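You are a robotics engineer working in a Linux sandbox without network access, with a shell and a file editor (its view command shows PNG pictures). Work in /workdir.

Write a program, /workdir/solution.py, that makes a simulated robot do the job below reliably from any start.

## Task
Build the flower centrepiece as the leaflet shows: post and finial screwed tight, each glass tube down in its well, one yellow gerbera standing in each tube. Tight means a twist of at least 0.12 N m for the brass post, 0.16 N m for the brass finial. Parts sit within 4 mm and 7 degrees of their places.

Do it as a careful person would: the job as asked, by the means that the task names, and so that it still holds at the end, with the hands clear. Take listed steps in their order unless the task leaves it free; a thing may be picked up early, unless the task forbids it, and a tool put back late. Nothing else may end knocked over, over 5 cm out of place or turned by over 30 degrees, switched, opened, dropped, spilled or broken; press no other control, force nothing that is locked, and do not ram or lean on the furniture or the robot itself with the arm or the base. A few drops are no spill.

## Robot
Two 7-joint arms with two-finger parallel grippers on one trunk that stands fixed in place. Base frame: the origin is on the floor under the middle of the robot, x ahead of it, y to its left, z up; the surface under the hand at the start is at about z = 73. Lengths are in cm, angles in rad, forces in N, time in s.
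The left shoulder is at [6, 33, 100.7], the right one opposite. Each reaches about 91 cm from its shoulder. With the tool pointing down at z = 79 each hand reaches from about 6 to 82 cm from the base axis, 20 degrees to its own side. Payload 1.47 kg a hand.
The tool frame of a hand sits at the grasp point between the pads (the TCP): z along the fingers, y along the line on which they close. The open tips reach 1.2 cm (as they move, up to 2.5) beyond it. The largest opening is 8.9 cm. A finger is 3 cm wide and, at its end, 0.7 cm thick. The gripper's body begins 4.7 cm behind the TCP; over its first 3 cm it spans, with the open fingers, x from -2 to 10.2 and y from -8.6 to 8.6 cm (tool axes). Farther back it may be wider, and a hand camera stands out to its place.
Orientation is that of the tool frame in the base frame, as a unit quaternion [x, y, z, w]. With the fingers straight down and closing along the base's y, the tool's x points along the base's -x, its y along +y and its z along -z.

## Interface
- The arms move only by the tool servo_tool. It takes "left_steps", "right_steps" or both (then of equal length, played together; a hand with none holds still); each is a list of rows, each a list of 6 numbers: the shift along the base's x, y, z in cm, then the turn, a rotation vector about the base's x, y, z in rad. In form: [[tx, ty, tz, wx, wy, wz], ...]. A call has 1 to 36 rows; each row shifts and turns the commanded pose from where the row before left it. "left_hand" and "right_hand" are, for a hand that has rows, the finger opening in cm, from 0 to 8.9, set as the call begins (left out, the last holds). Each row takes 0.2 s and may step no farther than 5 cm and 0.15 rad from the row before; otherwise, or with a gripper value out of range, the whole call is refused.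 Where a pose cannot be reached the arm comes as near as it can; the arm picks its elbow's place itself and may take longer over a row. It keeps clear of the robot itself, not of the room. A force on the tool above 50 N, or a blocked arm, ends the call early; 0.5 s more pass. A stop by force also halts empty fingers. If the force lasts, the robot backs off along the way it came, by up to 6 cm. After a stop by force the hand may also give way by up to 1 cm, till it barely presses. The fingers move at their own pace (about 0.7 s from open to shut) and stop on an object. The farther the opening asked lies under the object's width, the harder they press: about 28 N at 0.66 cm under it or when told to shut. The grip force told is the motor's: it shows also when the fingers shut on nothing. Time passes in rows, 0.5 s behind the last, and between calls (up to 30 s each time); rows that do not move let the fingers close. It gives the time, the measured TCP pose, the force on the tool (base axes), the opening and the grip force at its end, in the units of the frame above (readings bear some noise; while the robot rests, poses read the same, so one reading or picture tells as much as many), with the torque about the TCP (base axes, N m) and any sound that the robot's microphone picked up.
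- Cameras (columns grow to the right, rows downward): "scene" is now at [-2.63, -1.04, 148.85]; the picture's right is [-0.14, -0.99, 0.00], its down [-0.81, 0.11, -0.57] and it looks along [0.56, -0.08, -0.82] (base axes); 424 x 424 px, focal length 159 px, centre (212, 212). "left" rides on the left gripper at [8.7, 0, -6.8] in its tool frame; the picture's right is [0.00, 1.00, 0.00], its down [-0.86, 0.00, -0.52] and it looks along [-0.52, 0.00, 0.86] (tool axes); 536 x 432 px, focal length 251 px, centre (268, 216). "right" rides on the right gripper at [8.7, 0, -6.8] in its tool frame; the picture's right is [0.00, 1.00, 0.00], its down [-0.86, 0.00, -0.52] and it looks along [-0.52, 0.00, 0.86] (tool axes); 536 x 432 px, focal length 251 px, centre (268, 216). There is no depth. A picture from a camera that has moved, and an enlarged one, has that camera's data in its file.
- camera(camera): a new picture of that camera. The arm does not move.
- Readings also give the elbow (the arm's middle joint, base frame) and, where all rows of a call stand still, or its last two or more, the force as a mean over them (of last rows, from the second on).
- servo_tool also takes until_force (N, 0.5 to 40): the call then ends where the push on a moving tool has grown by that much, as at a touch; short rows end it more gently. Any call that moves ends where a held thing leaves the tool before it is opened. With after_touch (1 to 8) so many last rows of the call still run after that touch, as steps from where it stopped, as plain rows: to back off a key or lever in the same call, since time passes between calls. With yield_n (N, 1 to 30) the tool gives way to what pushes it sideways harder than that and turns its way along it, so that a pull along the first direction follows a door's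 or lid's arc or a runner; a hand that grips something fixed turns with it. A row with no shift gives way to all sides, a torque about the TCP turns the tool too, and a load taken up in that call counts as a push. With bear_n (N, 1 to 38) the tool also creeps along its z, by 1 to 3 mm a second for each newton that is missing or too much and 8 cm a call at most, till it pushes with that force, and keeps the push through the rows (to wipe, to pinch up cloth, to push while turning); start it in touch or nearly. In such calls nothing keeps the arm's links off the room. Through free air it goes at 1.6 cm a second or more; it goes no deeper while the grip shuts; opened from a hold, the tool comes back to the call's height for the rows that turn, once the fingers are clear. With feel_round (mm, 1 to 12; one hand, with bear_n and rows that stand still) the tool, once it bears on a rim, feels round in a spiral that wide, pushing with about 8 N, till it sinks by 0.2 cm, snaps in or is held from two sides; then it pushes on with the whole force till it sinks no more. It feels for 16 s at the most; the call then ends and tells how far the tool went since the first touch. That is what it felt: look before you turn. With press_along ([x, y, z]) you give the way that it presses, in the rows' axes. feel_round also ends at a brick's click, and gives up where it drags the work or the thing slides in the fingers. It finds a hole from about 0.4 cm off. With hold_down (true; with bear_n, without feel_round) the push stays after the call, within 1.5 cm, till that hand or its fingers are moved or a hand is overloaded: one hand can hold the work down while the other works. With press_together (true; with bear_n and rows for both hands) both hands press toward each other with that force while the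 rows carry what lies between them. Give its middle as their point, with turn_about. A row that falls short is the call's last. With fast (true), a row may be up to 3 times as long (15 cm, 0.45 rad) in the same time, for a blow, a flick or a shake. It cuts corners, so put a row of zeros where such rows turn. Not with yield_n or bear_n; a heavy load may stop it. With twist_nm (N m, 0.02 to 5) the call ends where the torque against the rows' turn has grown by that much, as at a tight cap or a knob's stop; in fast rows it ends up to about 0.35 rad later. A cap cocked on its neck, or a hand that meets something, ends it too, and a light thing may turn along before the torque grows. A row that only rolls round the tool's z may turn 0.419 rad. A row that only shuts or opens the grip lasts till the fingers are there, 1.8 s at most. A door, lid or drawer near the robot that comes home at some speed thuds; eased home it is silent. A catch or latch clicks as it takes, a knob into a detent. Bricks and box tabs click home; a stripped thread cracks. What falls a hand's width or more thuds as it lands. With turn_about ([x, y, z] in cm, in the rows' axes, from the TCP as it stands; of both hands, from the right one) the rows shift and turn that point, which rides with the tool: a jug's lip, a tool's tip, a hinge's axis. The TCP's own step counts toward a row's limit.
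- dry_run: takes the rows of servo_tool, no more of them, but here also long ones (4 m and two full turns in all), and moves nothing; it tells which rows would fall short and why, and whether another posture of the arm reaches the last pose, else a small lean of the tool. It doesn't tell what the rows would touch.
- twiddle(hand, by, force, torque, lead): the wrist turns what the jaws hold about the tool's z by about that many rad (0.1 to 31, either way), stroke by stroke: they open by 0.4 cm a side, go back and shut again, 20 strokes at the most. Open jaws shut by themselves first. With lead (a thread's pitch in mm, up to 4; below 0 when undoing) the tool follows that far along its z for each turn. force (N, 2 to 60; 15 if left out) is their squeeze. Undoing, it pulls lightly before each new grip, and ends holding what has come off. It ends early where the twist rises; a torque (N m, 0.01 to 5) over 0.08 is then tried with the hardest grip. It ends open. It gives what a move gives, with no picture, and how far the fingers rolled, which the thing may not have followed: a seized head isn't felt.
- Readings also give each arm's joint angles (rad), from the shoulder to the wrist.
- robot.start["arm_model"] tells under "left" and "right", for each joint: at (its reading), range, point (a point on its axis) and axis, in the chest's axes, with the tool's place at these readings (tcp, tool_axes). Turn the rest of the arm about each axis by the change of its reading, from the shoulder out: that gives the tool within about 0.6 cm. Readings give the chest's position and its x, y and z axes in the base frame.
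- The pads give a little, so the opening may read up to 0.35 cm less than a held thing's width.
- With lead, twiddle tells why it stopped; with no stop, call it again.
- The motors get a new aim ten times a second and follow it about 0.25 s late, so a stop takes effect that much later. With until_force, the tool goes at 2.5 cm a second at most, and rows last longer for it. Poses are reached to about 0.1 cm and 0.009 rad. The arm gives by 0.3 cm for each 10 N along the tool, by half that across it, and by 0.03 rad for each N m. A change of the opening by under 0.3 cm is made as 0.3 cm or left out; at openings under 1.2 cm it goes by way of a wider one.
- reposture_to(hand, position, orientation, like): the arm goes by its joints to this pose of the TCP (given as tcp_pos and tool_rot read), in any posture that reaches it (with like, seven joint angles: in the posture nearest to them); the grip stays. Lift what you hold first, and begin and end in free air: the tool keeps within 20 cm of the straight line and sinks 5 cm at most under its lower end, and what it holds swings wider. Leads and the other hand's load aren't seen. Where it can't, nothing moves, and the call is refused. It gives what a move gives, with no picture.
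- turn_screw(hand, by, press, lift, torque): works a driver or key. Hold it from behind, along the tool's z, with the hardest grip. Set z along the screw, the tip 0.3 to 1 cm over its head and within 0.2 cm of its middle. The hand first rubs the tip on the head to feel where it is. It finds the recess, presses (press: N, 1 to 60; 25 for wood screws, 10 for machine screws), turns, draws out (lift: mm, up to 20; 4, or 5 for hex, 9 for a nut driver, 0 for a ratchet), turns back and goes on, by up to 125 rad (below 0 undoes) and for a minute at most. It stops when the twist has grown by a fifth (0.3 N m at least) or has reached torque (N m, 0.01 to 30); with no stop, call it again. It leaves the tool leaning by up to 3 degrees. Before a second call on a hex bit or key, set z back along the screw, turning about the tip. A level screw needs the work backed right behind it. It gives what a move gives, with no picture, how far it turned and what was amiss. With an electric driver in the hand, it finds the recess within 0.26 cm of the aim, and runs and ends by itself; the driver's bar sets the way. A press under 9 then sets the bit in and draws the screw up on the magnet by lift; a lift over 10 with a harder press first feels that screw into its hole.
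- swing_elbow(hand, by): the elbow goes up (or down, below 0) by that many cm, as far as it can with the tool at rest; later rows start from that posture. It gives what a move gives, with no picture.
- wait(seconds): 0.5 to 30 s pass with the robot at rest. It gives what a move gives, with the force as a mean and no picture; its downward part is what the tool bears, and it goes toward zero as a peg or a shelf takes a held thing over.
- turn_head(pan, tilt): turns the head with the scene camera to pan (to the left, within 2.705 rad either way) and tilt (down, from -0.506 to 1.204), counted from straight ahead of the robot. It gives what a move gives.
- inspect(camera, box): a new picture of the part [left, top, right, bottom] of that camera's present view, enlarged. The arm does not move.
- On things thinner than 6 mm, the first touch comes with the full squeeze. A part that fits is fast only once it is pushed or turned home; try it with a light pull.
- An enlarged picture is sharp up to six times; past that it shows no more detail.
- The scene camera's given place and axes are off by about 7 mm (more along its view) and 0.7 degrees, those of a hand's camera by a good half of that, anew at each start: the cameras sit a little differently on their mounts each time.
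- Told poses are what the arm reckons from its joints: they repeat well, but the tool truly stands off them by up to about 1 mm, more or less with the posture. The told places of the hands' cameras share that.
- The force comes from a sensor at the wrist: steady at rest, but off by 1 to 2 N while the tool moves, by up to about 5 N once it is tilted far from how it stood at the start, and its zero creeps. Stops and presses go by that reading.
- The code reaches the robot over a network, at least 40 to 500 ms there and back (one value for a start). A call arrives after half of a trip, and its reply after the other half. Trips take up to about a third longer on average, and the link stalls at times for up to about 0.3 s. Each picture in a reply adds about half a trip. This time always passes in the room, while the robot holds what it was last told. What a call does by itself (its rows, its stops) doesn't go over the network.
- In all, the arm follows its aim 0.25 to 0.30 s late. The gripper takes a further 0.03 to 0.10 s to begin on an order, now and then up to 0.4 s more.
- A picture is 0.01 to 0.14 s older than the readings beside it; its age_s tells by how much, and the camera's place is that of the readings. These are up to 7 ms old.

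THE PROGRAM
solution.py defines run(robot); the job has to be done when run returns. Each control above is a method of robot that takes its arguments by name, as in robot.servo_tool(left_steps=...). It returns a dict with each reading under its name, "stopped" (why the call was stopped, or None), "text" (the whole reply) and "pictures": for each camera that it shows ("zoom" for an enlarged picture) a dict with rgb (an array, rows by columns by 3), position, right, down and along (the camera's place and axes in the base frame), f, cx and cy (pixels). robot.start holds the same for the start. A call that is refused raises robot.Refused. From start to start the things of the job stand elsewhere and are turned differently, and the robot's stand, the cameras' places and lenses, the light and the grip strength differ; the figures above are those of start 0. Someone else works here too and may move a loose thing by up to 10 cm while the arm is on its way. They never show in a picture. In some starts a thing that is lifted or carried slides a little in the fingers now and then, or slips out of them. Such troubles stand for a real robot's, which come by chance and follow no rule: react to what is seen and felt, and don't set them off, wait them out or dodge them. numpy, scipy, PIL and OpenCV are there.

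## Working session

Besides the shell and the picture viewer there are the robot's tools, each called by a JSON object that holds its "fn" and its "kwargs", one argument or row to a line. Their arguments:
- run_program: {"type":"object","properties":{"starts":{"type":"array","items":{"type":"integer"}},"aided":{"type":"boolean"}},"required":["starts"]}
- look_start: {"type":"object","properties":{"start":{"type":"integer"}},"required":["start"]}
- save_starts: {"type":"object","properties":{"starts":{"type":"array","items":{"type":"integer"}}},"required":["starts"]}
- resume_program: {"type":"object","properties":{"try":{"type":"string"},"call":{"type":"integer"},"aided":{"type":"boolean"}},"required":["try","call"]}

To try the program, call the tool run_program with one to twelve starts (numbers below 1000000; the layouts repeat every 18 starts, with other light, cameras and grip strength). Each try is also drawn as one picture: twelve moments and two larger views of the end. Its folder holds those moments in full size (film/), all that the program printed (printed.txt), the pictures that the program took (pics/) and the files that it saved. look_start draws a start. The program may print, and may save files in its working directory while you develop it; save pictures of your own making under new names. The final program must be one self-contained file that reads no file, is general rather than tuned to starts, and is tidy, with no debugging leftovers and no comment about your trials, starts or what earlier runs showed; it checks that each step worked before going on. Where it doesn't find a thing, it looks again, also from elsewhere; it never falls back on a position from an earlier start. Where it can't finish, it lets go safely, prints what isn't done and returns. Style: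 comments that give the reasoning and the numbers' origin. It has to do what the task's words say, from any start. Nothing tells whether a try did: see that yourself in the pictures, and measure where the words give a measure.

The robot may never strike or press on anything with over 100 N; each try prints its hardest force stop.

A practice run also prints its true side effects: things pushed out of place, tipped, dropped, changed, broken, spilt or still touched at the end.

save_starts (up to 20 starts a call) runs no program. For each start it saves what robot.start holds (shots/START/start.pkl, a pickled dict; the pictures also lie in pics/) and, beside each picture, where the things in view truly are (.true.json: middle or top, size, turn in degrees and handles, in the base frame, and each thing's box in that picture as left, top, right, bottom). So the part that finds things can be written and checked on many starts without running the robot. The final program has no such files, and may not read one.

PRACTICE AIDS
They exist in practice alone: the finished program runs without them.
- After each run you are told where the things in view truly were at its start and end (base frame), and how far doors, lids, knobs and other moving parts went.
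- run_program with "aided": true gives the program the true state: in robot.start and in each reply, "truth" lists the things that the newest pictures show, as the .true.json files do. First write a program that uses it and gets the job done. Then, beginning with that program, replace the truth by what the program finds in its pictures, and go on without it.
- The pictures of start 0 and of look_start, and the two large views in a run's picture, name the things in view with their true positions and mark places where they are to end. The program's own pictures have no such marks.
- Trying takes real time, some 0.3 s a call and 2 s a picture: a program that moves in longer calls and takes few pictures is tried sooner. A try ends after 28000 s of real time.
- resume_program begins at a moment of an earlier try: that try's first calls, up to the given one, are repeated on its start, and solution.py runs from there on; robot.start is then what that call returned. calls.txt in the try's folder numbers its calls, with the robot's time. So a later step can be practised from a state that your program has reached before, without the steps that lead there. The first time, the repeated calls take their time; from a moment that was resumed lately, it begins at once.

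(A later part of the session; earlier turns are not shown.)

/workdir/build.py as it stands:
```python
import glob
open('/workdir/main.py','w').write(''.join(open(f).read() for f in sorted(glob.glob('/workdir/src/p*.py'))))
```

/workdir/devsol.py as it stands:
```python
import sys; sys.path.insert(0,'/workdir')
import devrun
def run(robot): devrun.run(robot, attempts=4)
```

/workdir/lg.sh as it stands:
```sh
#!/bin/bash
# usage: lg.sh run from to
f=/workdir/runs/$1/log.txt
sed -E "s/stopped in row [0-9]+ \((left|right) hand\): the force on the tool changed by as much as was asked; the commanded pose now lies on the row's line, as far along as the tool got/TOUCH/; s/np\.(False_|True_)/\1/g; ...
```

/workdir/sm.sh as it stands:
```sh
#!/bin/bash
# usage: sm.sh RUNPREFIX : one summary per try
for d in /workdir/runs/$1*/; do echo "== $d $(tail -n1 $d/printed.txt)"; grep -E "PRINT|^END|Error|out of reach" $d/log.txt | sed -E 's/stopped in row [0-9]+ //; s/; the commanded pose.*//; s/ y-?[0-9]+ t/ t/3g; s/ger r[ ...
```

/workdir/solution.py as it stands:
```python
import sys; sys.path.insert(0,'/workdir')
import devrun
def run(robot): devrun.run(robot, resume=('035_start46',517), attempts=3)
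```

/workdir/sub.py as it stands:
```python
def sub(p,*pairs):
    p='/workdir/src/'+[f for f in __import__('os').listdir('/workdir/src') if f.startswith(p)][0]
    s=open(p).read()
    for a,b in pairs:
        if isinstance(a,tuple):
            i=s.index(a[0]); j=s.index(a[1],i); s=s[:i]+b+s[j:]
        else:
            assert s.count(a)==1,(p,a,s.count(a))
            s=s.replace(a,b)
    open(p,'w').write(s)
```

```bash
cd /workdir && cat plantx.py drops.py; for d in runs/03[2-5]*; do grep -h END $d/log.txt | grep -o "ger r[0-9.]* z82.[0-9] y[-0-9]* t[0-9]*" | awk '{printf "%s ",$5}'; echo $d; done | tail -40
```

```text
"""Dev experiment: plant one flower again and again with different releases."""
import numpy as np, main
from main import *
def hook_for(variants,n):
    def hook(job,spy,note):
        def truth(foot,well):
            T=job.robot.camera(camera='scene')['truth']
            tu=min((t for t in T if 'glass' in t['name']),key=lambda t:apart(t['centre'],foot.tube(well).middle))
            g=min((t for t in T if 'gerbera' in t['name']),key=lambda t:apart(t['centre'],tu['centre']))
            d=np.array(g['centre'][:2])-tu['centre'][:2]; o=heading(foot.angle+72*well)
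            return 't%d r%+.1f s%+.1f z%.1f'%(g['tilt'],d@o[:2],np.cross(o,[*d,0])[2],g['centre'][2])
        def build():
            arm,scene=job.left,job.scene
            job.watch(); job.see_foot(job.right)
            job.fetch(arm,Flower,lambda load: job.flower_places(load,[0]) if load.grip.turn==0 and abs(load.grip.lean+18)<3 else [])
            for k in range(n):
                well=(k//len(variants))%5; name,V=variants[k%len(variants)]
                foot=scene.foot; out=heading(foot.angle+72*well)
                try: job.travel(arm,job.flower_places(arm.load,[well]),legs=2)
                except NoWay: note('noway',well); continue
                arm.settle(); job.see_stem()
                pose=arm.nearest(job.flower_places(arm.load,[well]))
                y=tool_axes(*pose[3:])[:,1]; side=y*np.sign(y@out)
                d=unit(side+V.get('out',0)*out) if V.get('cage') else out
                pose=shifted(pose,V.get('bias',0)*d)
                above=TUBE_TOP+1.5-arm.load.at(pose).base[2]
                arm.go(shifted(pose,(arm.pose[2]-pose[2])*UP)); arm.go(shifted(pose,above*UP),step=2.0); arm.settle()
                st=arm.move(shifted(pose,V.get('dz',0)*UP),step=0.5,until_force=4.0)
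                dz=arm.tcp[2]-pose[2]; F=arm.force.copy()
                t0=truth(foot,well)
                base=foot.flower(well).base; up=arm.pose.copy()
                arm.move(arm.unwrapped(tipped(arm.pose,base,unit(UP+np.radians(V['lean'])*d))),step=0.2,until_force=3.0)
                load=arm.load
                if V.get('cage'):
                    arm.load=None; arm.grip(V['cage']); arm.move(shifted(arm.pose,V['go']*side),step=0.1); arm.grip(2.6)
                else: job.let_go(arm)
                arm.go(shifted(arm.pose,-3*fingers(arm.pose)),step=1.0,opening=3.8)
                note('RES',name,'well',well,'ow %4.0f'%wrap(bearing(out)-bearing(fingers(pose))),'dz %.2f'%dz,'before',t0,'AFTER',truth(foot,well))
                arm.go(shifted(up,-3*fingers(up))); arm.go(up,step=1.0); arm.grip(0.0)
                arm.load=Load(foot.flower(well),arm.measured(),load.grip); arm.load.base,arm.load.axis=load.base,load.axis
                arm.check_load()
        job.build=build
    return hook
"""Dev experiments: drop things on purpose and let the program recover."""
import os,re,numpy as np, main
from main import *
def seed(): 
    m=re.search(r'start(\d+)',os.getcwd()); return int(m[1]) if m else int(abs(hash(os.getcwd()))%1000)
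def drop(arm):
    arm.grip(min(arm.gap+1.5,OPEN)); arm.rest(1.0); arm.grip(0.0); arm.check_load()
def loop(kinds):
    def hook(job,spy,note):
        rng=np.random.default_rng(int(spy.start['left_tcp_pos'][0]*1000)+int(spy.start['pictures']['left']['f']*100))
        def build():
            todo=list(kinds); fails=0
            while todo and fails<3:
                try:
                    if not job.surveyed:
                        job.clear_hands(); job.survey(); job.surveyed=True
                    kind=getattr(main,todo[0]); arm=job.right
                    note('STEP',todo[0])
                    keep=job.in_order(kind)
                    lying=[t for t in keep if not t.upright]
                    if kind is Tube and lying:
                        if not (job.stand(arm,lying[0]) or job.lay_open(arm,lying[0])): raise Setback('no room')
                        fails=0; continue
                    job.fetch(arm,kind,lambda load: job.upright_places(load,at_height(job.scene.foot.base,90.)))
                    todo.pop(0); fails=-1
                    if not todo: job.clear_hands(); break
                    arm.rise(rng.uniform(5,12))
                    arm.go(arm.pose+[0,0,0,0,rng.uniform(0,25),rng.uniform(-10,10)])
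                    drop(arm)
                except Setback as e:
                    main.print('Setback',e); job.surveyed=False; fails+=1
        job.build=build
    return hook
def inject(plan):
    """plan: list of (kind name, nth take of that kind, cm of path after which it drops)"""
    def hook(job,spy,note):
        count={}; state=dict(left=None)
        take=job.take
        def take2(arm,thing,*a,**k):
            ok=take(arm,thing,*a,**k)
            if ok:
                count[thing.name]=count.get(thing.name,0)+1
                state['left']=next((d for n,i,d in plan if n==thing.name and i==count[thing.name]),None)
            return ok
        job.take=take2
        go=Arm.go
        def go2(arm,goal,**o):
            if arm.load and state['left'] is not None:
                d=np.linalg.norm(goal[:3]-arm.pose[:3])
                if d>state['left']:
                    go(arm,arm.pose+(goal-arm.pose)*state['left']/d,**o); state['left']=None; note('DROP',arm.load.thing.name,arm.pose.round(1)); drop(arm)
                else: state['left']-=d
            go(arm,goal,**o)
        Arm.go=go2
    return hook
runs/032_start38
runs/032_start39
t5 t5 t4 t5 t3 runs/033_start38
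t5 t5 t6 t6 t4 runs/033_start39
t6 t4 t5 t4 t4 runs/033_start40
t3 t5 t4 t5 t4 runs/033_start41
t5 t4 t4 t4 t5 runs/033_start42
t5 t5 t5 t5 t4 runs/033_start43
t4 t5 t8 t5 t5 runs/033_start44
t5 t4 t4 t4 t6 runs/033_start45
runs/034_start44
t4 t5 t8 t5 t5 runs/035_start44
runs/035_start46
t5 t4 t5 t4 t3 runs/035_start47
t4 t5 t6 t6 t8 runs/035_start48
t5 t4 t4 t4 t4 runs/035_start49
t4 t5 t5 t5 t4 runs/035_start50
t3 t4 t5 t4 t4 runs/035_start51
t4 t5 t4 t5 t3 runs/035_start52
t5 t5 t5 t5 t3 runs/035_start53
t9 t9 t8 t5 t8 runs/035_start54
runs/035_start55
t5 t4 t3 t5 t4 runs/035_start56grep: runs/032_start38/log.txt: No such file or directory
grep: runs/032_start39/log.txt: No such file or directory
grep: runs/034_start44/log.txt: No such file or directory
```

```bash
cd /workdir && grep -h "grip flower" runs/03[35]*/log.txt | sed -E 's/.*\[ *//; s/\]//' | awk '{print $1, $3}' | sort | uniq -c; grep -c "lay open" runs/03[35]*/log.txt | grep -v ":0"; grep -E "grip flower \[ *(10|8.5|11\. )" runs/03[35]*/log.txt | cut -c1-150
```

```text
      2 10. 180.
     61 11.9 0.
      6 11.9 180.
     16 12.1 0.
      5 12.3 0.
runs/033_start40/log.txt:1
runs/033_start41/log.txt:1
runs/033_start43/log.txt:1
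runs/033_start44/log.txt:3
runs/033_start45/log.txt:1
runs/035_start44/log.txt:3
runs/035_start46/log.txt:4
runs/035_start50/log.txt:1
runs/035_start55/log.txt:1
runs/035_start56/log.txt:1
runs/033_start44/log.txt:#627 t1368 v105 grip flower [ 10.     1.6  180.    18.15   0.     2.6    0.  ] 
runs/035_start44/log.txt:#773 t1529 v110 grip flower [ 10.     1.6  180.    18.02   0.     2.6    0.  ] 
```

```bash
cd /workdir && cat > e1.py <<'EOF'
from sub import sub
sub('p6', ('''        holds = [(0.0, 11.9, 18.0), (0.1, 12.1, 9.0), (0.2, 12.3, 0.0), (1.0, 11.0, 27.0), (1.4, 10.0, 34.0)]
        holds += [(cost, height, tilt) for cost, height in ((1.5, 10.0), (2.0, 8.5)) for tilt in (0.0, 9.0, 18.0, 27.0)]
''','''        holds = [(0.0, 11.9, 18.0), (0.1, 12.1, 9.0), (0.2, 12.3, 0.0), (1.5, 11.2, 18.0), (1.5, 11.0, 27.0)]
'''))
EOF
python3 e1.py && python3 build.py && cp devsol.py solution.py
```

```text
(no output)
```

{"fn": "run_program", "kwargs": {
  "starts": [44,54,55,57,58,59,60,61,62,63,64,65],
  "aided": true
}}

```text
start 44: the program ran to its end; ended at 2183 s after 1031 calls; force stops 0; side effects: none; picture: runs/042_start44/film.png
truly, at the start (base frame, cm): marble foot middle [58.4, -15.7, 74.5], turned -1.0 degrees; five-ring tube holder middle [66.8, -46.0, 73.8], turned 172.0 degrees; glass flower tube middle [35.6, -52.0, 78.0], turned -133.0 degrees; glass flower tube middle [37.3, -41.7, 78.0], turned -35.0 degrees; glass flower tube middle [51.1, -43.2, 78.0], turned -9.0 degrees; glass flower tube middle [70.9, -11.6, 78.0], turned -166.0 degrees; glass flower tube middle [41.6, -19.8, 78.0], turned -53.0 degrees; yellow silk gerbera middle [43.1, 1.7, 75.9], turned -67.0 degrees; yellow silk gerbera middle [47.8, 8.3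, 75.9], turned 113.0 degrees; yellow silk gerbera middle [54.0, 3.1, 75.9], turned -67.0 degrees; yellow silk gerbera middle [58.7, 9.6, 75.9], turned 113.0 degrees; yellow silk gerbera middle [64.9, 4.4, 75.9], turned -67.0 degrees; brass post middle [33.7, -36.8, 74.1], turned 176.0 degrees; brass finial middle [42.9, -45.2, 74.4], turned 174.0 degrees; wooden flower rest middle [53.7, 6.0, 74.6], turned -83.0 degrees; wooden tube stand middle [54.0, -32.8, 73.8], turned -90.0 degrees
truly, at the end (base frame, cm): marble foot middle [58.4, -15.9, 74.5], turned -1.0 degrees; five-ring tube holder middle [58.0, -15.5, 81.1], turned 138.0 degrees; glass flower tube middle [64.4, -16.4, 79.1], turned -131.0 degrees; glass flower tube middle [59.8, -21.8, 79.0], turned -33.0 degrees; glass flower tube middle [53.3, -19.1, 79.0], turned -9.0 degrees; glass flower tube middle [60.7, -10.4, 79.1], turned 170.0 degrees; glass flower tube middle [53.8, -12.0, 79.1], turned -44.0 degrees; yellow silk gerbera middle [52.8, -18.6, 82.6], turned -40.0 degrees; yellow silk gerbera middle [54.2, -11.4, 82.6], turned -35.0 degrees; yellow silk gerbera middle [59.4, -22.3, 82.6], turned -38.0 degrees; yellow silk gerbera middle [61.4, -10.5, 82.5], turned -29.0 degrees; yellow silk gerbera middle [64.8, -17.0, 82.6], turned -66.0 degrees; brass post middle [58.4, -15.9, 78.9], turned -85.0 degrees; brass finial middle [58.4, -15.9, 83.3], turned 102.0 degrees; crank knob middle [42.5, 32.0, 74.7], turned -90.0 degrees; spinner crank middle [42.5, 41.9, 74.4], turned -90.0 degrees
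Setback: the tube is not seen down in its well.
Setback: the tube does not go into its place.
The centrepiece is built.
calls 1029 pictures 174 time 2181 cpu 154

start 54: the program ran to its end; ended at 610 s after 393 calls; force stops 0; side effects: none; picture: runs/042_start54/film.png
truly, at the start (base frame, cm): marble foot middle [49.5, -6.4, 74.5], turned 6.0 degrees; five-ring tube holder middle [61.9, -39.1, 73.8], turned -151.0 degrees; glass flower tube middle [42.0, -30.4, 78.0], turned -15.0 degrees; glass flower tube middle [36.4, -14.8, 78.0], turned -39.0 degrees; glass flower tube middle [33.1, -2.3, 78.0], turned 4.0 degrees; glass flower tube middle [33.2, -28.6, 78.0], turned -178.0 degrees; glass flower tube middle [62.5, -8.7, 78.0], turned 22.0 degrees; yellow silk gerbera middle [42.8, 19.8, 75.9], turned -86.0 degrees; yellow silk gerbera middle [49.4, 24.5, 75.9], turned 94.0 degrees; yellow silk gerbera middle [53.6, 17.5, 75.9], turned -86.0 degrees; yellow silk gerbera middle [60.1, 22.3, 75.9], turned 94.0 degrees; yellow silk gerbera middle [64.3, 15.3, 75.9], turned -86.0 degrees; brass post middle [41.1, -38.1, 74.1], turned -136.0 degrees; brass finial middle [32.7, -39.3, 74.4], turned 166.0 degrees; wooden tube stand middle [49.0, -22.8, 73.8], turned -90.0 degrees; wooden flower rest middle [54.2, 20.5, 74.6], turned -102.0 degrees
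truly, at the end (base frame, cm): marble foot middle [49.6, -6.4, 74.5], turned 6.0 degrees; five-ring tube holder middle [61.9, -39.1, 73.8], turned -151.0 degrees; glass flower tube middle [42.0, -30.4, 78.0], turned -15.0 degrees; glass flower tube middle [36.4, -14.8, 78.0], turned -39.0 degrees; glass flower tube middle [33.1, -2.3, 78.0], turned 4.0 degrees; glass flower tube middle [33.2, -28.6, 78.0], turned -178.0 degrees; glass flower tube middle [62.5, -8.7, 78.0], turned 22.0 degrees; yellow silk gerbera middle [42.8, 19.8, 75.9], turned -86.0 degrees; yellow silk gerbera middle [49.4, 24.5, 75.9], turned 94.0 degrees; yellow silk gerbera middle [53.6, 17.5, 75.9], turned -86.0 degrees; yellow silk gerbera middle [60.1, 22.3, 75.9], turned 94.0 degrees; yellow silk gerbera middle [64.3, 15.3, 75.9], turned -86.0 degrees; brass post middle [49.6, -6.4, 79.3], turned -16.0 degrees; brass finial middle [32.7, -39.3, 74.4], turned 166.0 degrees; crank knob middle [37.5, 42.0, 74.7], turned -90.0 degrees; spinner crank middle [37.5, 51.9, 74.4], turned -90.0 degrees
Setback: the post slipped out of the fingers.
Setback: no loose post is to be seen.
Setback: no loose post is to be seen.
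Setback: no loose post is to be seen.
Not done: post on the foot, post tight, holder on the post, finial on the post, finial tight, tube 1, tube 2, tube 3, tube 4, tube 5, flower 1, flower 2, flower 3, flower 4, flower 5, last look.
calls 391 pictures 106 time 610 cpu 78

start 55: the program ran to its end; ended at 1606 s after 763 calls; force stops 0; side effects: none; picture: runs/042_start55/film.png
truly, at the start (base frame, cm): marble foot middle [46.1, -7.5, 74.5], turned -19.0 degrees; five-ring tube holder middle [57.1, -43.8, 73.8], turned -171.0 degrees; glass flower tube middle [68.0, -23.3, 74.3], turned -80.0 degrees; glass flower tube middle [32.8, 7.7, 78.0], turned -150.0 degrees; glass flower tube middle [59.7, -9.2, 78.0], turned 178.0 degrees; glass flower tube middle [35.2, -34.3, 78.0], turned -126.0 degrees; glass flower tube middle [68.4, -10.7, 78.0], turned -103.0 degrees; yellow silk gerbera middle [45.5, 14.0, 75.9], turned -69.0 degrees; yellow silk gerbera middle [50.4, 20.4, 75.9], turned 111.0 degrees; yellow silk gerbera middle [56.5, 15.0, 75.9], turned -69.0 degrees; yellow silk gerbera middle [61.4, 21.5, 75.9], turned 111.0 degrees; yellow silk gerbera middle [67.4, 16.1, 75.9], turned -69.0 degrees; brass post middle [34.6, -39.0, 74.1], turned 175.0 degrees; brass finial middle [44.9, -34.4, 74.4], turned 103.0 degrees; wooden tube stand middle [48.1, -24.1, 73.8], turned -86.0 degrees; wooden flower rest middle [56.2, 18.0, 74.6], turned -85.0 degrees
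truly, at the end (base frame, cm): marble foot middle [45.5, -7.8, 74.5], turned -20.0 degrees; five-ring tube holder middle [44.9, -7.9, 81.1], turned -164.0 degrees; glass flower tube middle [51.2, -9.8, 79.0], turned 165.0 degrees; glass flower tube middle [42.2, -2.8, 79.0], turned -165.0 degrees; glass flower tube middle [49.2, -3.0, 79.0], turned -167.0 degrees; glass flower tube middle [45.4, -13.8, 79.0], turned -111.0 degrees; glass flower tube middle [39.7, -9.4, 79.0], turned -104.0 degrees; yellow silk gerbera middle [51.7, -10.0, 82.6], turned -61.0 degrees; yellow silk gerbera middle [39.2, -9.7, 82.6], turned -35.0 degrees; yellow silk gerbera middle [45.7, -14.1, 82.5], turned -57.0 degrees; yellow silk gerbera middle [42.1, -2.3, 82.5], turned -30.0 degrees; yellow silk gerbera middle [49.6, -2.6, 82.6], turned -44.0 degrees; brass post middle [45.5, -7.8, 78.9], turned -129.0 degrees; brass finial middle [45.5, -7.8, 83.3], turned 67.0 degrees; crank knob middle [37.5, 42.0, 74.7], turned -90.0 degrees; spinner crank middle [37.5, 51.9, 74.4], turned -90.0 degrees
The centrepiece is built.
calls 761 pictures 107 time 1605 cpu 75

start 57: the program ran to its end; ended at 1530 s after 761 calls; force stops 0; side effects: none; picture: runs/042_start57/film.png
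truly, at the start (base frame, cm): marble foot middle [50.3, -12.3, 74.5], turned 1.0 degrees; five-ring tube holder middle [58.5, -41.3, 73.8], turned 111.0 degrees; glass flower tube middle [33.6, -18.9, 78.0], turned 64.0 degrees; glass flower tube middle [64.0, -20.4, 78.0], turned 2.0 degrees; glass flower tube middle [32.8, -11.6, 78.0], turned 35.0 degrees; glass flower tube middle [43.4, -48.0, 78.0], turned 150.0 degrees; glass flower tube middle [66.5, -13.7, 78.0], turned 97.0 degrees; yellow silk gerbera middle [35.6, 10.6, 75.9], turned -80.0 degrees; yellow silk gerbera middle [41.6, 16.0, 75.9], turned 100.0 degrees; yellow silk gerbera middle [46.5, 9.6, 75.9], turned -80.0 degrees; yellow silk gerbera middle [52.5, 15.0, 75.9], turned 100.0 degrees; yellow silk gerbera middle [57.5, 8.6, 75.9], turned -80.0 degrees; brass post middle [37.7, -3.9, 74.1], turned -50.0 degrees; brass finial middle [38.6, -35.0, 74.4], turned 39.0 degrees; wooden tube stand middle [49.0, -27.8, 73.8], turned -90.0 degrees; wooden flower rest middle [46.8, 12.5, 74.6], turned -95.0 degrees
truly, at the end (base frame, cm): marble foot middle [50.2, -12.4, 74.5], turned 0.0 degrees; five-ring tube holder middle [49.7, -12.9, 81.1], turned -143.0 degrees; glass flower tube middle [45.3, -16.1, 79.0], turned 64.0 degrees; glass flower tube middle [56.3, -12.5, 79.0], turned 2.0 degrees; glass flower tube middle [45.3, -8.9, 79.0], turned 35.0 degrees; glass flower tube middle [52.2, -18.2, 79.0], turned 120.0 degrees; glass flower tube middle [52.0, -6.8, 79.0], turned 127.0 degrees; yellow silk gerbera middle [45.1, -16.6, 82.6], turned -40.0 degrees; yellow silk gerbera middle [45.2, -8.4, 82.6], turned -31.0 degrees; yellow silk gerbera middle [56.8, -12.3, 82.6], turned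 -65.0 degrees; yellow silk gerbera middle [52.2, -6.2, 82.6], turned -35.0 degrees; yellow silk gerbera middle [52.0, -18.8, 82.6], turned -16.0 degrees; brass post middle [50.2, -12.4, 78.9], turned 5.0 degrees; brass finial middle [50.2, -12.4, 83.3], turned 10.0 degrees; crank knob middle [37.5, 37.0, 74.7], turned -90.0 degrees; spinner crank middle [37.5, 46.9, 74.4], turned -90.0 degrees
Setback: the holder slipped out of the fingers.
The centrepiece is built.
calls 759 pictures 122 time 1529 cpu 90

start 58: the program ran to its end; ended at 1412 s after 684 calls; force stops 0; side effects: none; picture: runs/042_start58/film.png
truly, at the start (base frame, cm): marble foot middle [48.4, -12.7, 74.5], turned -7.0 degrees; five-ring tube holder middle [53.0, -47.0, 73.8], turned 177.0 degrees; glass flower tube middle [34.5, -41.2, 78.0], turned 87.0 degrees; glass flower tube middle [35.3, -5.3, 78.0], turned -81.0 degrees; glass flower tube middle [33.9, -19.8, 78.0], turned -137.0 degrees; glass flower tube middle [69.9, -46.3, 78.0], turned 21.0 degrees; glass flower tube middle [61.3, -8.3, 78.0], turned 72.0 degrees; yellow silk gerbera middle [34.4, 10.0, 75.9], turned -70.0 degrees; yellow silk gerbera middle [39.4, 16.4, 75.9], turned 110.0 degrees; yellow silk gerbera middle [45.3, 10.9, 75.9], turned -70.0 degrees; yellow silk gerbera middle [50.4, 17.2, 75.9], turned 110.0 degrees; yellow silk gerbera middle [56.3, 11.7, 75.9], turned -70.0 degrees; brass post middle [42.0, -43.6, 74.1], turned 98.0 degrees; brass finial middle [35.9, -34.7, 74.4], turned 145.0 degrees; wooden flower rest middle [45.1, 13.8, 74.6], turned -86.0 degrees; wooden tube stand middle [49.0, -27.8, 73.8], turned -90.0 degrees
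truly, at the end (base frame, cm): marble foot middle [48.4, -12.7, 74.5], turned -7.0 degrees; five-ring tube holder middle [47.9, -13.0, 81.1], turned -151.0 degrees; glass flower tube middle [49.5, -18.6, 79.0], turned 87.0 degrees; glass flower tube middle [44.0, -8.6, 79.0], turned -81.0 degrees; glass flower tube middle [43.2, -15.7, 79.0], turned -137.0 degrees; glass flower tube middle [54.4, -13.5, 79.0], turned 5.0 degrees; glass flower tube middle [50.9, -7.2, 79.0], turned 101.0 degrees; yellow silk gerbera middle [42.7, -16.0, 82.6], turned -40.0 degrees; yellow silk gerbera middle [43.5, -8.4, 82.6], turned -50.0 degrees; yellow silk gerbera middle [49.6, -19.2, 82.6], turned -30.0 degrees; yellow silk gerbera middle [51.0, -6.7, 82.6], turned -36.0 degrees; yellow silk gerbera middle [54.9, -13.3, 82.6], turned -70.0 degrees; brass post middle [48.4, -12.7, 78.9], turned 12.0 degrees; brass finial middle [48.4, -12.7, 83.3], turned 11.0 degrees; crank knob middle [37.5, 37.0, 74.7], turned -90.0 degrees; spinner crank middle [37.5, 46.9, 74.4], turned -90.0 degrees
The centrepiece is built.
calls 682 pictures 100 time 1411 cpu 67

start 59: the program ran to its end; ended at 1587 s after 740 calls; force stops 0; side effects: none; picture: runs/042_start59/film.png
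truly, at the start (base frame, cm): marble foot middle [54.7, -6.8, 74.5], turned -95.0 degrees; five-ring tube holder middle [63.0, -36.9, 73.8], turned 80.0 degrees; glass flower tube middle [35.4, -39.5, 78.0], turned -115.0 degrees; glass flower tube middle [69.1, -12.6, 78.0], turned 140.0 degrees; glass flower tube middle [49.5, -30.8, 78.0], turned 22.0 degrees; glass flower tube middle [71.6, -19.1, 78.0], turned -109.0 degrees; glass flower tube middle [69.6, 1.9, 78.0], turned 82.0 degrees; yellow silk gerbera middle [44.1, 17.1, 75.9], turned -74.0 degrees; yellow silk gerbera middle [49.5, 23.1, 75.9], turned 106.0 degrees; yellow silk gerbera middle [55.1, 17.1, 75.9], turned -74.0 degrees; yellow silk gerbera middle [60.5, 23.1, 75.9], turned 106.0 degrees; yellow silk gerbera middle [66.1, 17.2, 75.9], turned -74.0 degrees; brass post middle [41.2, -32.4, 74.1], turned -38.0 degrees; brass finial middle [43.4, -41.7, 74.4], turned 56.0 degrees; wooden tube stand middle [54.0, -22.8, 73.8], turned -90.0 degrees; wooden flower rest middle [55.1, 20.1, 74.6], turned -90.0 degrees
truly, at the end (base frame, cm): marble foot middle [54.7, -7.1, 74.5], turned -95.0 degrees; five-ring tube holder middle [55.1, -6.7, 81.1], turned 45.0 degrees; glass flower tube middle [60.1, -9.7, 79.0], turned -116.0 degrees; glass flower tube middle [58.8, -2.7, 79.0], turned 138.0 degrees; glass flower tube middle [53.9, -13.1, 79.0], turned 21.0 degrees; glass flower tube middle [48.7, -8.2, 79.0], turned -109.0 degrees; glass flower tube middle [51.8, -1.8, 79.0], turned 84.0 degrees; yellow silk gerbera middle [53.3, -12.8, 82.6], turned -35.0 degrees; yellow silk gerbera middle [48.1, -8.1, 82.6], turned -33.0 degrees; yellow silk gerbera middle [60.4, -10.1, 82.5],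 turned -70.0 degrees; yellow silk gerbera middle [51.9, -1.2, 82.6], turned -70.0 degrees; yellow silk gerbera middle [59.5, -2.8, 82.6], turned -80.0 degrees; brass post middle [54.7, -7.1, 78.9], turned 42.0 degrees; brass finial middle [54.7, -7.1, 83.3], turned 25.0 degrees; crank knob middle [42.5, 42.0, 74.7], turned -90.0 degrees; spinner crank middle [42.5, 51.9, 74.4], turned -90.0 degrees
The centrepiece is built.
calls 738 pictures 106 time 1586 cpu 63

start 60: the program ran to its end; ended at 2165 s after 1085 calls; force stops 0; side effects: none; picture: runs/042_start60/film.png
truly, at the start (base frame, cm): marble foot middle [50.4, -9.0, 74.5], turned -8.0 degrees; five-ring tube holder middle [64.6, -36.6, 73.8], turned 166.0 degrees; glass flower tube middle [51.0, -34.3, 78.0], turned -80.0 degrees; glass flower tube middle [33.8, -39.0, 78.0], turned -178.0 degrees; glass flower tube middle [34.1, -0.8, 78.0], turned 141.0 degrees; glass flower tube middle [31.7, -28.7, 78.0], turned -107.0 degrees; glass flower tube middle [37.0, -16.3, 78.0], turned 122.0 degrees; yellow silk gerbera middle [35.3, 16.0, 75.9], turned -68.0 degrees; yellow silk gerbera middle [40.1, 22.6, 75.9], turned 112.0 degrees; yellow silk gerbera middle [46.2, 17.3, 75.9], turned -68.0 degrees; yellow silk gerbera middle [51.0, 23.9, 75.9], turned 112.0 degrees; yellow silk gerbera middle [57.2, 18.6, 75.9], turned -68.0 degrees; brass post middle [40.9, -44.6, 74.1], turned 119.0 degrees; brass finial middle [39.2, -35.9, 74.4], turned -91.0 degrees; wooden tube stand middle [49.0, -22.8, 73.8], turned -90.0 degrees; centrepiece leaflet middle [80.5, 0.7, 86.3], turned -104.0 degrees
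truly, at the end (base frame, cm): marble foot middle [50.3, -9.1, 74.5], turned -8.0 degrees; five-ring tube holder middle [49.9, -8.6, 81.1], turned 136.0 degrees; glass flower tube middle [45.0, -11.8, 79.0], turned -80.0 degrees; glass flower tube middle [56.3, -9.9, 79.0], turned -178.0 degrees; glass flower tube middle [46.0, -4.9, 79.0], turned 140.0 degrees; glass flower tube middle [51.4, -15.0, 79.0], turned -152.0 degrees; glass flower tube middle [52.9, -3.7, 79.0], turned 153.0 degrees; yellow silk gerbera middle [53.2, -3.2, 82.6], turned -30.0 degrees; yellow silk gerbera middle [46.0, -4.3, 82.6], turned -40.0 degrees; yellow silk gerbera middle [56.8, -9.9, 82.6], turned -60.0 degrees; yellow silk gerbera middle [44.6, -12.2, 82.6], turned -22.0 degrees; yellow silk gerbera middle [51.2, -15.6, 82.6], turned -35.0 degrees; brass post middle [50.3, -9.1, 78.9], turned -139.0 degrees; brass finial middle [50.3, -9.1, 83.3], turned -154.0 degrees; crank knob middle [37.5, 42.0, 74.7], turned -90.0 degrees; spinner crank middle [37.5, 51.9, 74.4], turned -90.0 degrees
Setback: the finial does not come tight.
The centrepiece is built.
calls 1083 pictures 156 time 2164 cpu 116

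start 61: the program ran to its end; ended at 1431 s after 802 calls; force stops 0; side effects: none; picture: runs/042_start61/film.png
truly, at the start (base frame, cm): marble foot middle [55.7, -22.4, 74.5], turned 7.0 degrees; five-ring tube holder middle [68.9, -53.8, 73.8], turned -3.0 degrees; glass flower tube middle [38.9, -19.8, 78.0], turned -11.0 degrees; glass flower tube middle [42.3, -54.7, 78.0], turned -106.0 degrees; glass flower tube middle [57.7, -43.1, 78.5], turned -75.0 degrees; glass flower tube middle [40.1, -30.6, 78.0], turned 16.0 degrees; glass flower tube middle [69.3, -30.1, 78.0], turned 41.0 degrees; yellow silk gerbera middle [46.8, 1.8, 75.9], turned -81.0 degrees; yellow silk gerbera middle [53.0, 7.0, 75.9], turned 99.0 degrees; yellow silk gerbera middle [57.7, 0.4, 75.9], turned -81.0 degrees; yellow silk gerbera middle [63.9, 5.6, 75.9], turned 99.0 degrees; yellow silk gerbera middle [68.6, -0.9, 75.9], turned -81.0 degrees; brass post middle [52.8, -54.0, 74.1], turned -165.0 degrees; brass finial middle [35.9, -43.3, 74.4], turned -30.0 degrees; wooden flower rest middle [58.1, 3.4, 74.6], turned -97.0 degrees; wooden tube stand middle [54.7, -40.7, 73.8], turned -95.0 degrees
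truly, at the end (base frame, cm): marble foot middle [55.6, -22.5, 74.5], turned 7.0 degrees; five-ring tube holder middle [56.2, -22.4, 81.1], turned 6.0 degrees; glass flower tube middle [56.9, -16.6, 79.0], turned -12.0 degrees; glass flower tube middle [58.1, -28.0, 79.0], turned -136.0 degrees; glass flower tube middle [51.2, -26.6, 79.0], turned -75.0 degrees; glass flower tube middle [50.4, -19.5, 79.0], turned 16.0 degrees; glass flower tube middle [61.6, -21.8, 79.0], turned 42.0 degrees; yellow silk gerbera middle [50.7, -26.8, 82.6], turned -36.0 degrees; yellow silk gerbera middle [49.8, -19.7, 82.6], turned -40.0 degrees; yellow silk gerbera middle [57.9, -28.5, 82.5], turned 1.0 degrees; yellow silk gerbera middle [56.9, -16.0, 82.6], turned -35.0 degrees; yellow silk gerbera middle [62.2, -22.0, 82.6], turned -118.0 degrees; brass post middle [55.6, -22.5, 78.9], turned -90.0 degrees; brass finial middle [55.6, -22.5, 83.3], turned -62.0 degrees; brake button middle [41.5, 46.0, 74.2], turned -90.0 degrees; spinner crank middle [42.5, 36.9, 74.4], turned -90.0 degrees
Setback: the left hand has no room at its goal.
The centrepiece is built.
calls 800 pictures 124 time 1431 cpu 82

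start 62: the program ran to its end; ended at 1319 s after 739 calls; force stops 0; side effects: none; picture: runs/042_start62/film.png
truly, at the start (base frame, cm): marble foot middle [58.4, -15.7, 74.5], turned -1.0 degrees; five-ring tube holder middle [66.8, -46.0, 73.8], turned 172.0 degrees; glass flower tube middle [35.6, -52.0, 78.0], turned -133.0 degrees; glass flower tube middle [37.3, -41.7, 78.0], turned -35.0 degrees; glass flower tube middle [51.1, -43.2, 78.0], turned -9.0 degrees; glass flower tube middle [70.9, -11.7, 78.0], turned -166.0 degrees; glass flower tube middle [41.6, -19.9, 78.0], turned -53.0 degrees; yellow silk gerbera middle [43.1, 1.6, 75.9], turned -67.0 degrees; yellow silk gerbera middle [47.8, 8.2, 75.9], turned 113.0 degrees; yellow silk gerbera middle [54.0, 3.0, 75.9], turned -67.0 degrees; yellow silk gerbera middle [58.7, 9.6, 75.9], turned 113.0 degrees; yellow silk gerbera middle [64.9, 4.4, 75.9], turned -67.0 degrees; brass post middle [33.7, -36.8, 74.1], turned 176.0 degrees; brass finial middle [42.8, -45.2, 74.4], turned 174.0 degrees; wooden flower rest middle [53.7, 6.0, 74.6], turned -83.0 degrees; wooden tube stand middle [54.0, -32.8, 73.8], turned -90.0 degrees
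truly, at the end (base frame, cm): marble foot middle [58.4, -15.7, 74.5], turned -1.0 degrees; five-ring tube holder middle [57.9, -15.3, 81.1], turned 143.0 degrees; glass flower tube middle [64.3, -15.8, 79.0], turned -132.0 degrees; glass flower tube middle [60.1, -21.5, 79.0], turned -65.0 degrees; glass flower tube middle [53.4, -19.1, 79.0], turned -9.0 degrees; glass flower tube middle [60.4, -10.1, 79.0], turned -136.0 degrees; glass flower tube middle [53.5, -12.1, 79.0], turned -52.0 degrees; yellow silk gerbera middle [52.9, -19.3, 82.5], turned -39.0 degrees; yellow silk gerbera middle [53.3, -11.7, 82.5], turned -34.0 degrees; yellow silk gerbera middle [60.0, -22.0, 82.5], turned -21.0 degrees; yellow silk gerbera middle [60.9, -10.0, 82.6], turned -31.0 degrees; yellow silk gerbera middle [64.9, -16.0, 82.6], turned -63.0 degrees; brass finial middle [58.4, -15.7, 83.3], turned 102.0 degrees; crank knob middle [42.5, 32.0, 74.7], turned -90.0 degrees; spinner crank middle [42.5, 41.9, 74.4], turned -90.0 degrees; brake button middle [41.5, 51.0, 74.2], turned -90.0 degrees
The centrepiece is built.
calls 737 pictures 106 time 1319 cpu 106

start 63: the program ran to its end; ended at 1487 s after 695 calls; force stops 0; side effects: none; picture: runs/042_start63/film.png
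truly, at the start (base frame, cm): marble foot middle [52.4, -12.6, 74.5], turned 95.0 degrees; five-ring tube holder middle [48.6, -51.9, 73.8], turned -136.0 degrees; glass flower tube middle [32.3, -34.8, 78.0], turned -95.0 degrees; glass flower tube middle [31.3, -28.3, 78.0], turned -19.0 degrees; glass flower tube middle [65.0, -19.2, 78.0], turned 127.0 degrees; glass flower tube middle [36.0, -4.2, 78.0], turned 47.0 degrees; glass flower tube middle [49.4, -32.3, 78.0], turned -3.0 degrees; yellow silk gerbera middle [39.1, 14.0, 75.9], turned -87.0 degrees; yellow silk gerbera middle [45.7, 18.6, 75.9], turned 93.0 degrees; yellow silk gerbera middle [49.8, 11.6, 75.9], turned -87.0 degrees; yellow silk gerbera middle [56.5, 16.3, 75.9], turned 93.0 degrees; yellow silk gerbera middle [60.6, 9.3, 75.9], turned -87.0 degrees; brass post middle [45.0, -38.3, 74.1], turned 167.0 degrees; brass finial middle [35.2, -18.9, 74.4], turned 159.0 degrees; wooden tube stand middle [49.0, -27.8, 73.8], turned -90.0 degrees; wooden flower rest middle [50.5, 14.6, 74.6], turned -102.0 degrees
truly, at the end (base frame, cm): marble foot middle [52.5, -12.6, 74.5], turned 94.0 degrees; five-ring tube holder middle [52.1, -13.1, 81.1], turned -122.0 degrees; glass flower tube middle [56.4, -17.2, 79.0], turned -110.0 degrees; glass flower tube middle [49.2, -17.7, 79.0], turned -4.0 degrees; glass flower tube middle [58.1, -10.4, 79.0], turned 127.0 degrees; glass flower tube middle [52.1, -6.6, 79.0], turned 47.0 degrees; glass flower tube middle [46.7, -11.1, 79.0], turned -3.0 degrees; yellow silk gerbera middle [48.8, -18.0, 82.6], turned -65.0 degrees; yellow silk gerbera middle [46.1, -11.0, 82.6], turned -41.0 degrees; yellow silk gerbera middle [56.2, -17.8, 82.6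], turned -25.0 degrees; yellow silk gerbera middle [52.1, -6.1, 82.6], turned -35.0 degrees; yellow silk gerbera middle [58.4, -9.9, 82.6], turned -40.0 degrees; brass post middle [52.5, -12.6, 78.9], turned -20.0 degrees; brass finial middle [52.5, -12.6, 83.3], turned 109.0 degrees; crank knob middle [37.5, 37.0, 74.7], turned -90.0 degrees; spinner crank middle [37.5, 46.9, 74.4], turned -90.0 degrees
The centrepiece is built.
calls 693 pictures 100 time 1486 cpu 67

start 64: the program ran to its end; ended at 1639 s after 835 calls; force stops 0; side effects: none; picture: runs/042_start64/film.png
truly, at the start (base frame, cm): marble foot middle [47.5, -19.1, 74.5], turned -8.0 degrees; five-ring tube holder middle [56.1, -56.9, 73.8], turned -76.0 degrees; glass flower tube middle [60.8, -25.2, 78.0], turned 72.0 degrees; glass flower tube middle [45.5, -39.0, 78.0], turned -131.0 degrees; glass flower tube middle [64.9, -19.4, 78.0], turned 166.0 degrees; glass flower tube middle [32.4, -53.2, 78.0], turned 170.0 degrees; glass flower tube middle [36.1, -24.8, 74.3], turned 179.0 degrees; yellow silk gerbera middle [43.7, 3.9, 75.9], turned -63.0 degrees; yellow silk gerbera middle [47.8, 10.8, 75.9], turned 117.0 degrees; yellow silk gerbera middle [54.4, 6.1, 75.9], turned -63.0 degrees; yellow silk gerbera middle [58.6, 13.0, 75.9], turned 117.0 degrees; yellow silk gerbera middle [65.2, 8.3, 75.9], turned -63.0 degrees; brass post middle [37.9, -43.8, 74.1], turned 106.0 degrees; brass finial middle [32.4, -46.3, 74.4], turned -172.0 degrees; wooden tube stand middle [49.0, -32.8, 73.8], turned -90.0 degrees; wooden flower rest middle [53.8, 9.0, 74.6], turned -78.0 degrees
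truly, at the end (base frame, cm): marble foot middle [47.4, -19.2, 74.5], turned -8.0 degrees; five-ring tube holder middle [47.5, -19.8, 81.1], turned -80.0 degrees; glass flower tube middle [50.1, -13.9, 79.0], turned 103.0 degrees; glass flower tube middle [42.0, -22.0, 79.0], turned -131.0 degrees; glass flower tube middle [43.1, -15.0, 79.0], turned 167.0 degrees; glass flower tube middle [48.3, -25.1, 79.0], turned 169.0 degrees; glass flower tube middle [53.3, -20.1, 79.0], turned -139.0 degrees; yellow silk gerbera middle [48.4, -25.7, 82.6], turned -14.0 degrees; yellow silk gerbera middle [50.3, -13.4, 82.6], turned -44.0 degrees; yellow silk gerbera middle [53.8, -19.8, 82.6], turned -45.0 degrees; yellow silk gerbera middle [43.0, -14.5, 82.6], turned -41.0 degrees; yellow silk gerbera middle [41.6, -22.3, 82.6], turned -62.0 degrees; brass finial middle [47.4, -19.2, 83.3], turned 94.0 degrees; crank knob middle [37.5, 32.0, 74.7], turned -90.0 degrees; spinner crank middle [37.5, 41.9, 74.4], turned -90.0 degrees; brake button middle [36.5, 51.0, 74.2], turned -90.0 degrees
The centrepiece is built.
calls 833 pictures 115 time 1638 cpu 81

start 65: the program ran to its end; ended at 1318 s after 667 calls; force stops 0; side effects: none; picture: runs/042_start65/film.png
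truly, at the start (base frame, cm): marble foot middle [58.5, -13.7, 74.5], turned 2.0 degrees; five-ring tube holder middle [76.5, -49.7, 73.8], turned -120.0 degrees; glass flower tube middle [76.4, -6.2, 78.0], turned 24.0 degrees; glass flower tube middle [63.7, -34.4, 78.0], turned -64.0 degrees; glass flower tube middle [44.0, -7.9, 78.0], turned -145.0 degrees; glass flower tube middle [58.1, -34.9, 78.0], turned 120.0 degrees; glass flower tube middle [70.6, -17.2, 78.0], turned 20.0 degrees; yellow silk gerbera middle [49.1, 10.8, 75.9], turned -80.0 degrees; yellow silk gerbera middle [55.2, 16.2, 75.9], turned 100.0 degrees; yellow silk gerbera middle [60.1, 9.7, 75.9], turned -80.0 degrees; yellow silk gerbera middle [66.1, 15.1, 75.9], turned 100.0 degrees; yellow silk gerbera middle [71.0, 8.6, 75.9], turned -80.0 degrees; brass post middle [46.1, -36.5, 74.1], turned -68.0 degrees; brass finial middle [42.8, -45.5, 74.4], turned -36.0 degrees; wooden flower rest middle [60.4, 12.7, 74.6], turned -96.0 degrees; crank knob middle [47.5, 37.0, 74.7], turned -90.0 degrees
truly, at the end (base frame, cm): marble foot middle [58.5, -13.8, 74.5], turned 2.0 degrees; five-ring tube holder middle [58.1, -14.1, 81.1], turned -142.0 degrees; glass flower tube middle [53.5, -10.5, 79.0], turned 24.0 degrees; glass flower tube middle [60.6, -19.4, 79.0], turned -94.0 degrees; glass flower tube middle [60.1, -8.0, 79.0], turned -115.0 degrees; glass flower tube middle [53.8, -17.4, 79.0], turned 120.0 degrees; glass flower tube middle [64.6, -13.6, 79.0], turned 19.0 degrees; yellow silk gerbera middle [53.4, -17.7, 82.6], turned -40.0 degrees; yellow silk gerbera middle [53.0, -10.4, 82.5], turned -35.0 degrees; yellow silk gerbera middle [60.7, -20.0, 82.6], turned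 -31.0 degrees; yellow silk gerbera middle [60.3, -7.4, 82.6], turned -30.0 degrees; yellow silk gerbera middle [65.0, -13.2, 82.6], turned -64.0 degrees; brass post middle [58.5, -13.8, 78.9], turned -61.0 degrees; brass finial middle [58.5, -13.8, 83.3], turned -65.0 degrees; crank knob middle [47.5, 37.0, 74.7], turned -90.0 degrees; spinner crank middle [47.5, 46.9, 74.4], turned -90.0 degrees
The centrepiece is built.
calls 665 pictures 97 time 1317 cpu 50
```

```bash
cd /workdir; W=200 ./sm.sh 042; W=200 ./lg.sh 042_start54 100 175
```

```text
== /workdir/runs/042_start44/ calls 1029 pictures 174 time 2181 cpu 154
#484 t1135 v70 PRINT Setback: the tube is not seen down in its well. 
#633 t1443 v105 PRINT Setback: the tube does not go into its place. 
#1029 t2181 v174 PRINT The centrepiece is built. 
END fin r0.0 z83.3 y103 t0; pos r0.0 z78.9 y-84 t0; hol r0.6 z81.1 t0; tub r6.0 z79.1 t3; tub r6.1 z79.0 t3; tub r6.0 z79.0 t2; tub r6.0 z79.1 t4; tub r6.0 z79.1 t3; foo r0.0 z74.5 t0; g7; g8; g6; g12
== /workdir/runs/042_start54/ calls 391 pictures 106 time 610 cpu 78
#153 t255 v37 PRINT Setback: the post slipped out of the fingers. 
#231 t372 v60 PRINT Setback: no loose post is to be seen. 
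#308 t486 v83 PRINT Setback: no loose post is to be seen. 
#385 t600 v106 PRINT Setback: no loose post is to be seen. 
#391 t610 v106 PRINT Not done: post on the foot, post tight, holder on the post, finial on the post, finial tight, tube 1, tube 2, tube 3, tube 4, tube 5, flower 1, flower 2, flower 3, flower 4, flowe
END fin r37.0 z74.4 y160 t0; pos r0.0 z79.3 y-22 t0; hol r34.9 z73.8 t0; tub r25.2 z78.0 t0; tub r15.6 z78.0 t0; tub r17.0 z78.0 t0; tub r27.6 z78.0 t0; tub r13.1 z78.0 t0; foo r0.0 z74.5 t0; ger r27.
== /workdir/runs/042_start55/ calls 761 pictures 107 time 1605 cpu 75
#761 t1605 v107 PRINT The centrepiece is built. 
END fin r0.0 z83.3 y87 t0; pos r0.0 z78.9 y-109 t0; hol r0.6 z81.1 t0; T T T T T foo r0.0 z74.5 t0; g5; g4; g8; g6; g4;
== /workdir/runs/042_start57/ calls 759 pictures 122 time 1529 cpu 90
#226 t463 v40 PRINT Setback: the holder slipped out of the fingers. 
#759 t1529 v122 PRINT The centrepiece is built. 
END fin r0.0 z83.3 y10 t0; pos r0.0 z78.9 y5 t0; hol r0.7 z81.1 t0; T T T T T foo r0.0 z74.5 t0; g5; g5; g4; g4; g4;
== /workdir/runs/042_start58/ calls 682 pictures 100 time 1411 cpu 67
#682 t1411 v100 PRINT The centrepiece is built. 
END fin r0.0 z83.3 y18 t0; pos r0.0 z78.9 y19 t0; hol r0.6 z81.1 t0; T T T T T foo r0.0 z74.5 t0; g4; g4; g4; g5; g5;
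== /workdir/runs/042_start59/ calls 738 pictures 106 time 1586 cpu 63
#738 t1586 v106 PRINT The centrepiece is built. 
END fin r0.0 z83.3 y120 t0; pos r0.0 z78.9 y137 t0; hol r0.6 z81.1 t0; T tub r6.0 z79.0 t2; tub r6.1 z79.0 t2; tub r6.1 z79.0 t2; T foo r0.0 z74.5 t0; g6; g5; g9; g6; g5;
== /workdir/runs/042_start60/ calls 1083 pictures 156 time 2164 cpu 116
#489 t1075 v65 PRINT Setback: the finial does not come tight. 
#1083 t2164 v156 PRINT The centrepiece is built. 
END fin r0.0 z83.3 y-146 t0; pos r0.0 z78.9 y-131 t0; hol r0.6 z81.1 t0; T T T T T foo r0.0 z74.5 t0; g4; g5; g5; g4; g4;
== /workdir/runs/042_start61/ calls 800 pictures 124 time 1431 cpu 82
#538 t1006 v80 PRINT Setback: the left hand has no room at its goal. 
#800 t1431 v124 PRINT The centrepiece is built. 
END fin r0.0 z83.3 y-69 t0; pos r0.0 z78.9 y-97 t0; hol r0.6 z81.1 t0; T T T T T foo r0.0 z74.5 t0; g4; g3; g8; g5; g5;
== /workdir/runs/042_start62/ calls 737 pictures 106 time 1319 cpu 106
#737 t1319 v106 PRINT The centrepiece is built. 
END fin r0.0 z83.3 y103 t0; pos r0.0 z78.9 y-111 t0; hol r0.6 z81.1 t0; T T T T T foo r0.0 z74.5 t0; g7; g8; g7; g6; g4;
== /workdir/runs/042_start63/ calls 693 pictures 100 time 1486 cpu 67
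#693 t1486 v100 PRINT The centrepiece is built. 
END fin r0.0 z83.3 y15 t0; pos r0.0 z78.9 y-114 t0; hol r0.6 z81.1 t0; T T T T T foo r0.0 z74.5 t0; g3; g3; g3; g4; g5;
== /workdir/runs/042_start64/ calls 833 pictures 115 time 1638 cpu 81
#833 t1638 v115 PRINT The centrepiece is built. 
END fin r0.0 z83.3 y102 t0; pos r0.0 z78.9 y7 t0; hol r0.6 z81.1 t0; T T T T T foo r0.0 z74.5 t0; g4; g4; g5; g5; g5;
== /workdir/runs/042_start65/ calls 665 pictures 97 time 1317 cpu 50
#665 t1317 v97 PRINT The centrepiece is built. 
END fin r0.0 z83.3 y-67 t0; pos r0.0 z78.9 y-63 t0; hol r0.5 z81.1 t0; T T T T T foo r0.0 z74.5 t0; g4; g6; g4; g4; g4;
#100 v28 confirm [ 42.02 -30.39 72.97] True 0.83 
#103 v29 confirm [ 36.43 -14.77 72.97] True 0.83 
#106 v30 confirm [33.08 -2.28 72.96] True 0.79 
#109 v31 confirm [62.54 -8.7 72.98] True 0.94 
#112 v32 confirm [ 33.29 -28.61 72.95] True 0.76 
#112 v32 survey [('flower', ([64.4, 15.2, 75.8]), False), ('flower', ([49.4, 24.6, 75.8]), False), ('flower', ([60.2, 22.4, 75.9]), False), ('flower', ([42.8, 19.6, 75.8]), False), ('flower', ([53.6, 
#112 v32 STEP post on the foot 
#116 v33 see post [ 44.1 -35.21 74.1 ] [-0.72 -0.69 0. ] [0.88 0.79] TRUE [41.1, -38.1, 74.1] yaw -136.0 tilt 90 z [73.0, 75.2]
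#116 v33 grip post [ 3. 2.85 180. 45. 0. 4.2 0. ] 
#121 v34 see post [ 44.02 -35.24 74.09] [-0.72 -0.7 0. ] [1. 0.85] TRUE [41.1, -38.1, 74.1] yaw -136.0 tilt 90 z [73.0, 75.2]
#126 v34 gripped 2.21 [ 0.02 0.08 -0.02] [-0.4 0.4 0. ] 
#130 v34 set down [-0. 0.02 -0. ] [ 0.1 -0.1 0.9] est [ 44.3 -41.67 77.05] TRUE [44.3, -41.7, 77.1] yaw -21.0 tilt 0 z [73.0, 81.1]
#137 v35 see post [ 44.33 -41.66 73. ] [-0. -0. 1.] [1. 0.25] TRUE [44.3, -41.7, 77.0] yaw -21.0 tilt 0 z [73.0, 81.1]
#137 v35 grip post [3. 2.45 0. 0. 0. 4.2 0. ] 
#142 v36 see post [ 44.32 -41.67 73. ] [-0. -0. 1.] [0.94 0.67] TRUE [44.3, -41.7, 77.0] yaw -21.0 tilt 0 z [73.0, 81.1]
#147 v36 gripped 2.21 [ 0.01 -0.04 0.03] [-0.1 1.2 0.2] 
#147 v36 feel home [ 44. -42. 108. 0. 0. 0.] 
#152 v37 foot [49.58 -6.34 73. ] 5.9 None [0.94 0.9 0.29 0.92 0.81 0.85] TRUE [49.5, -6.4, 74.5] yaw 6.0 tilt 0 z [73.0, 76.1]
 #153 servo_tool: stopped in row 5 (right hand): the held thing left the tool; the commanded pose is now the measured one
#153 v37 PRINT Setback: the post slipped out of the fingers. 
```

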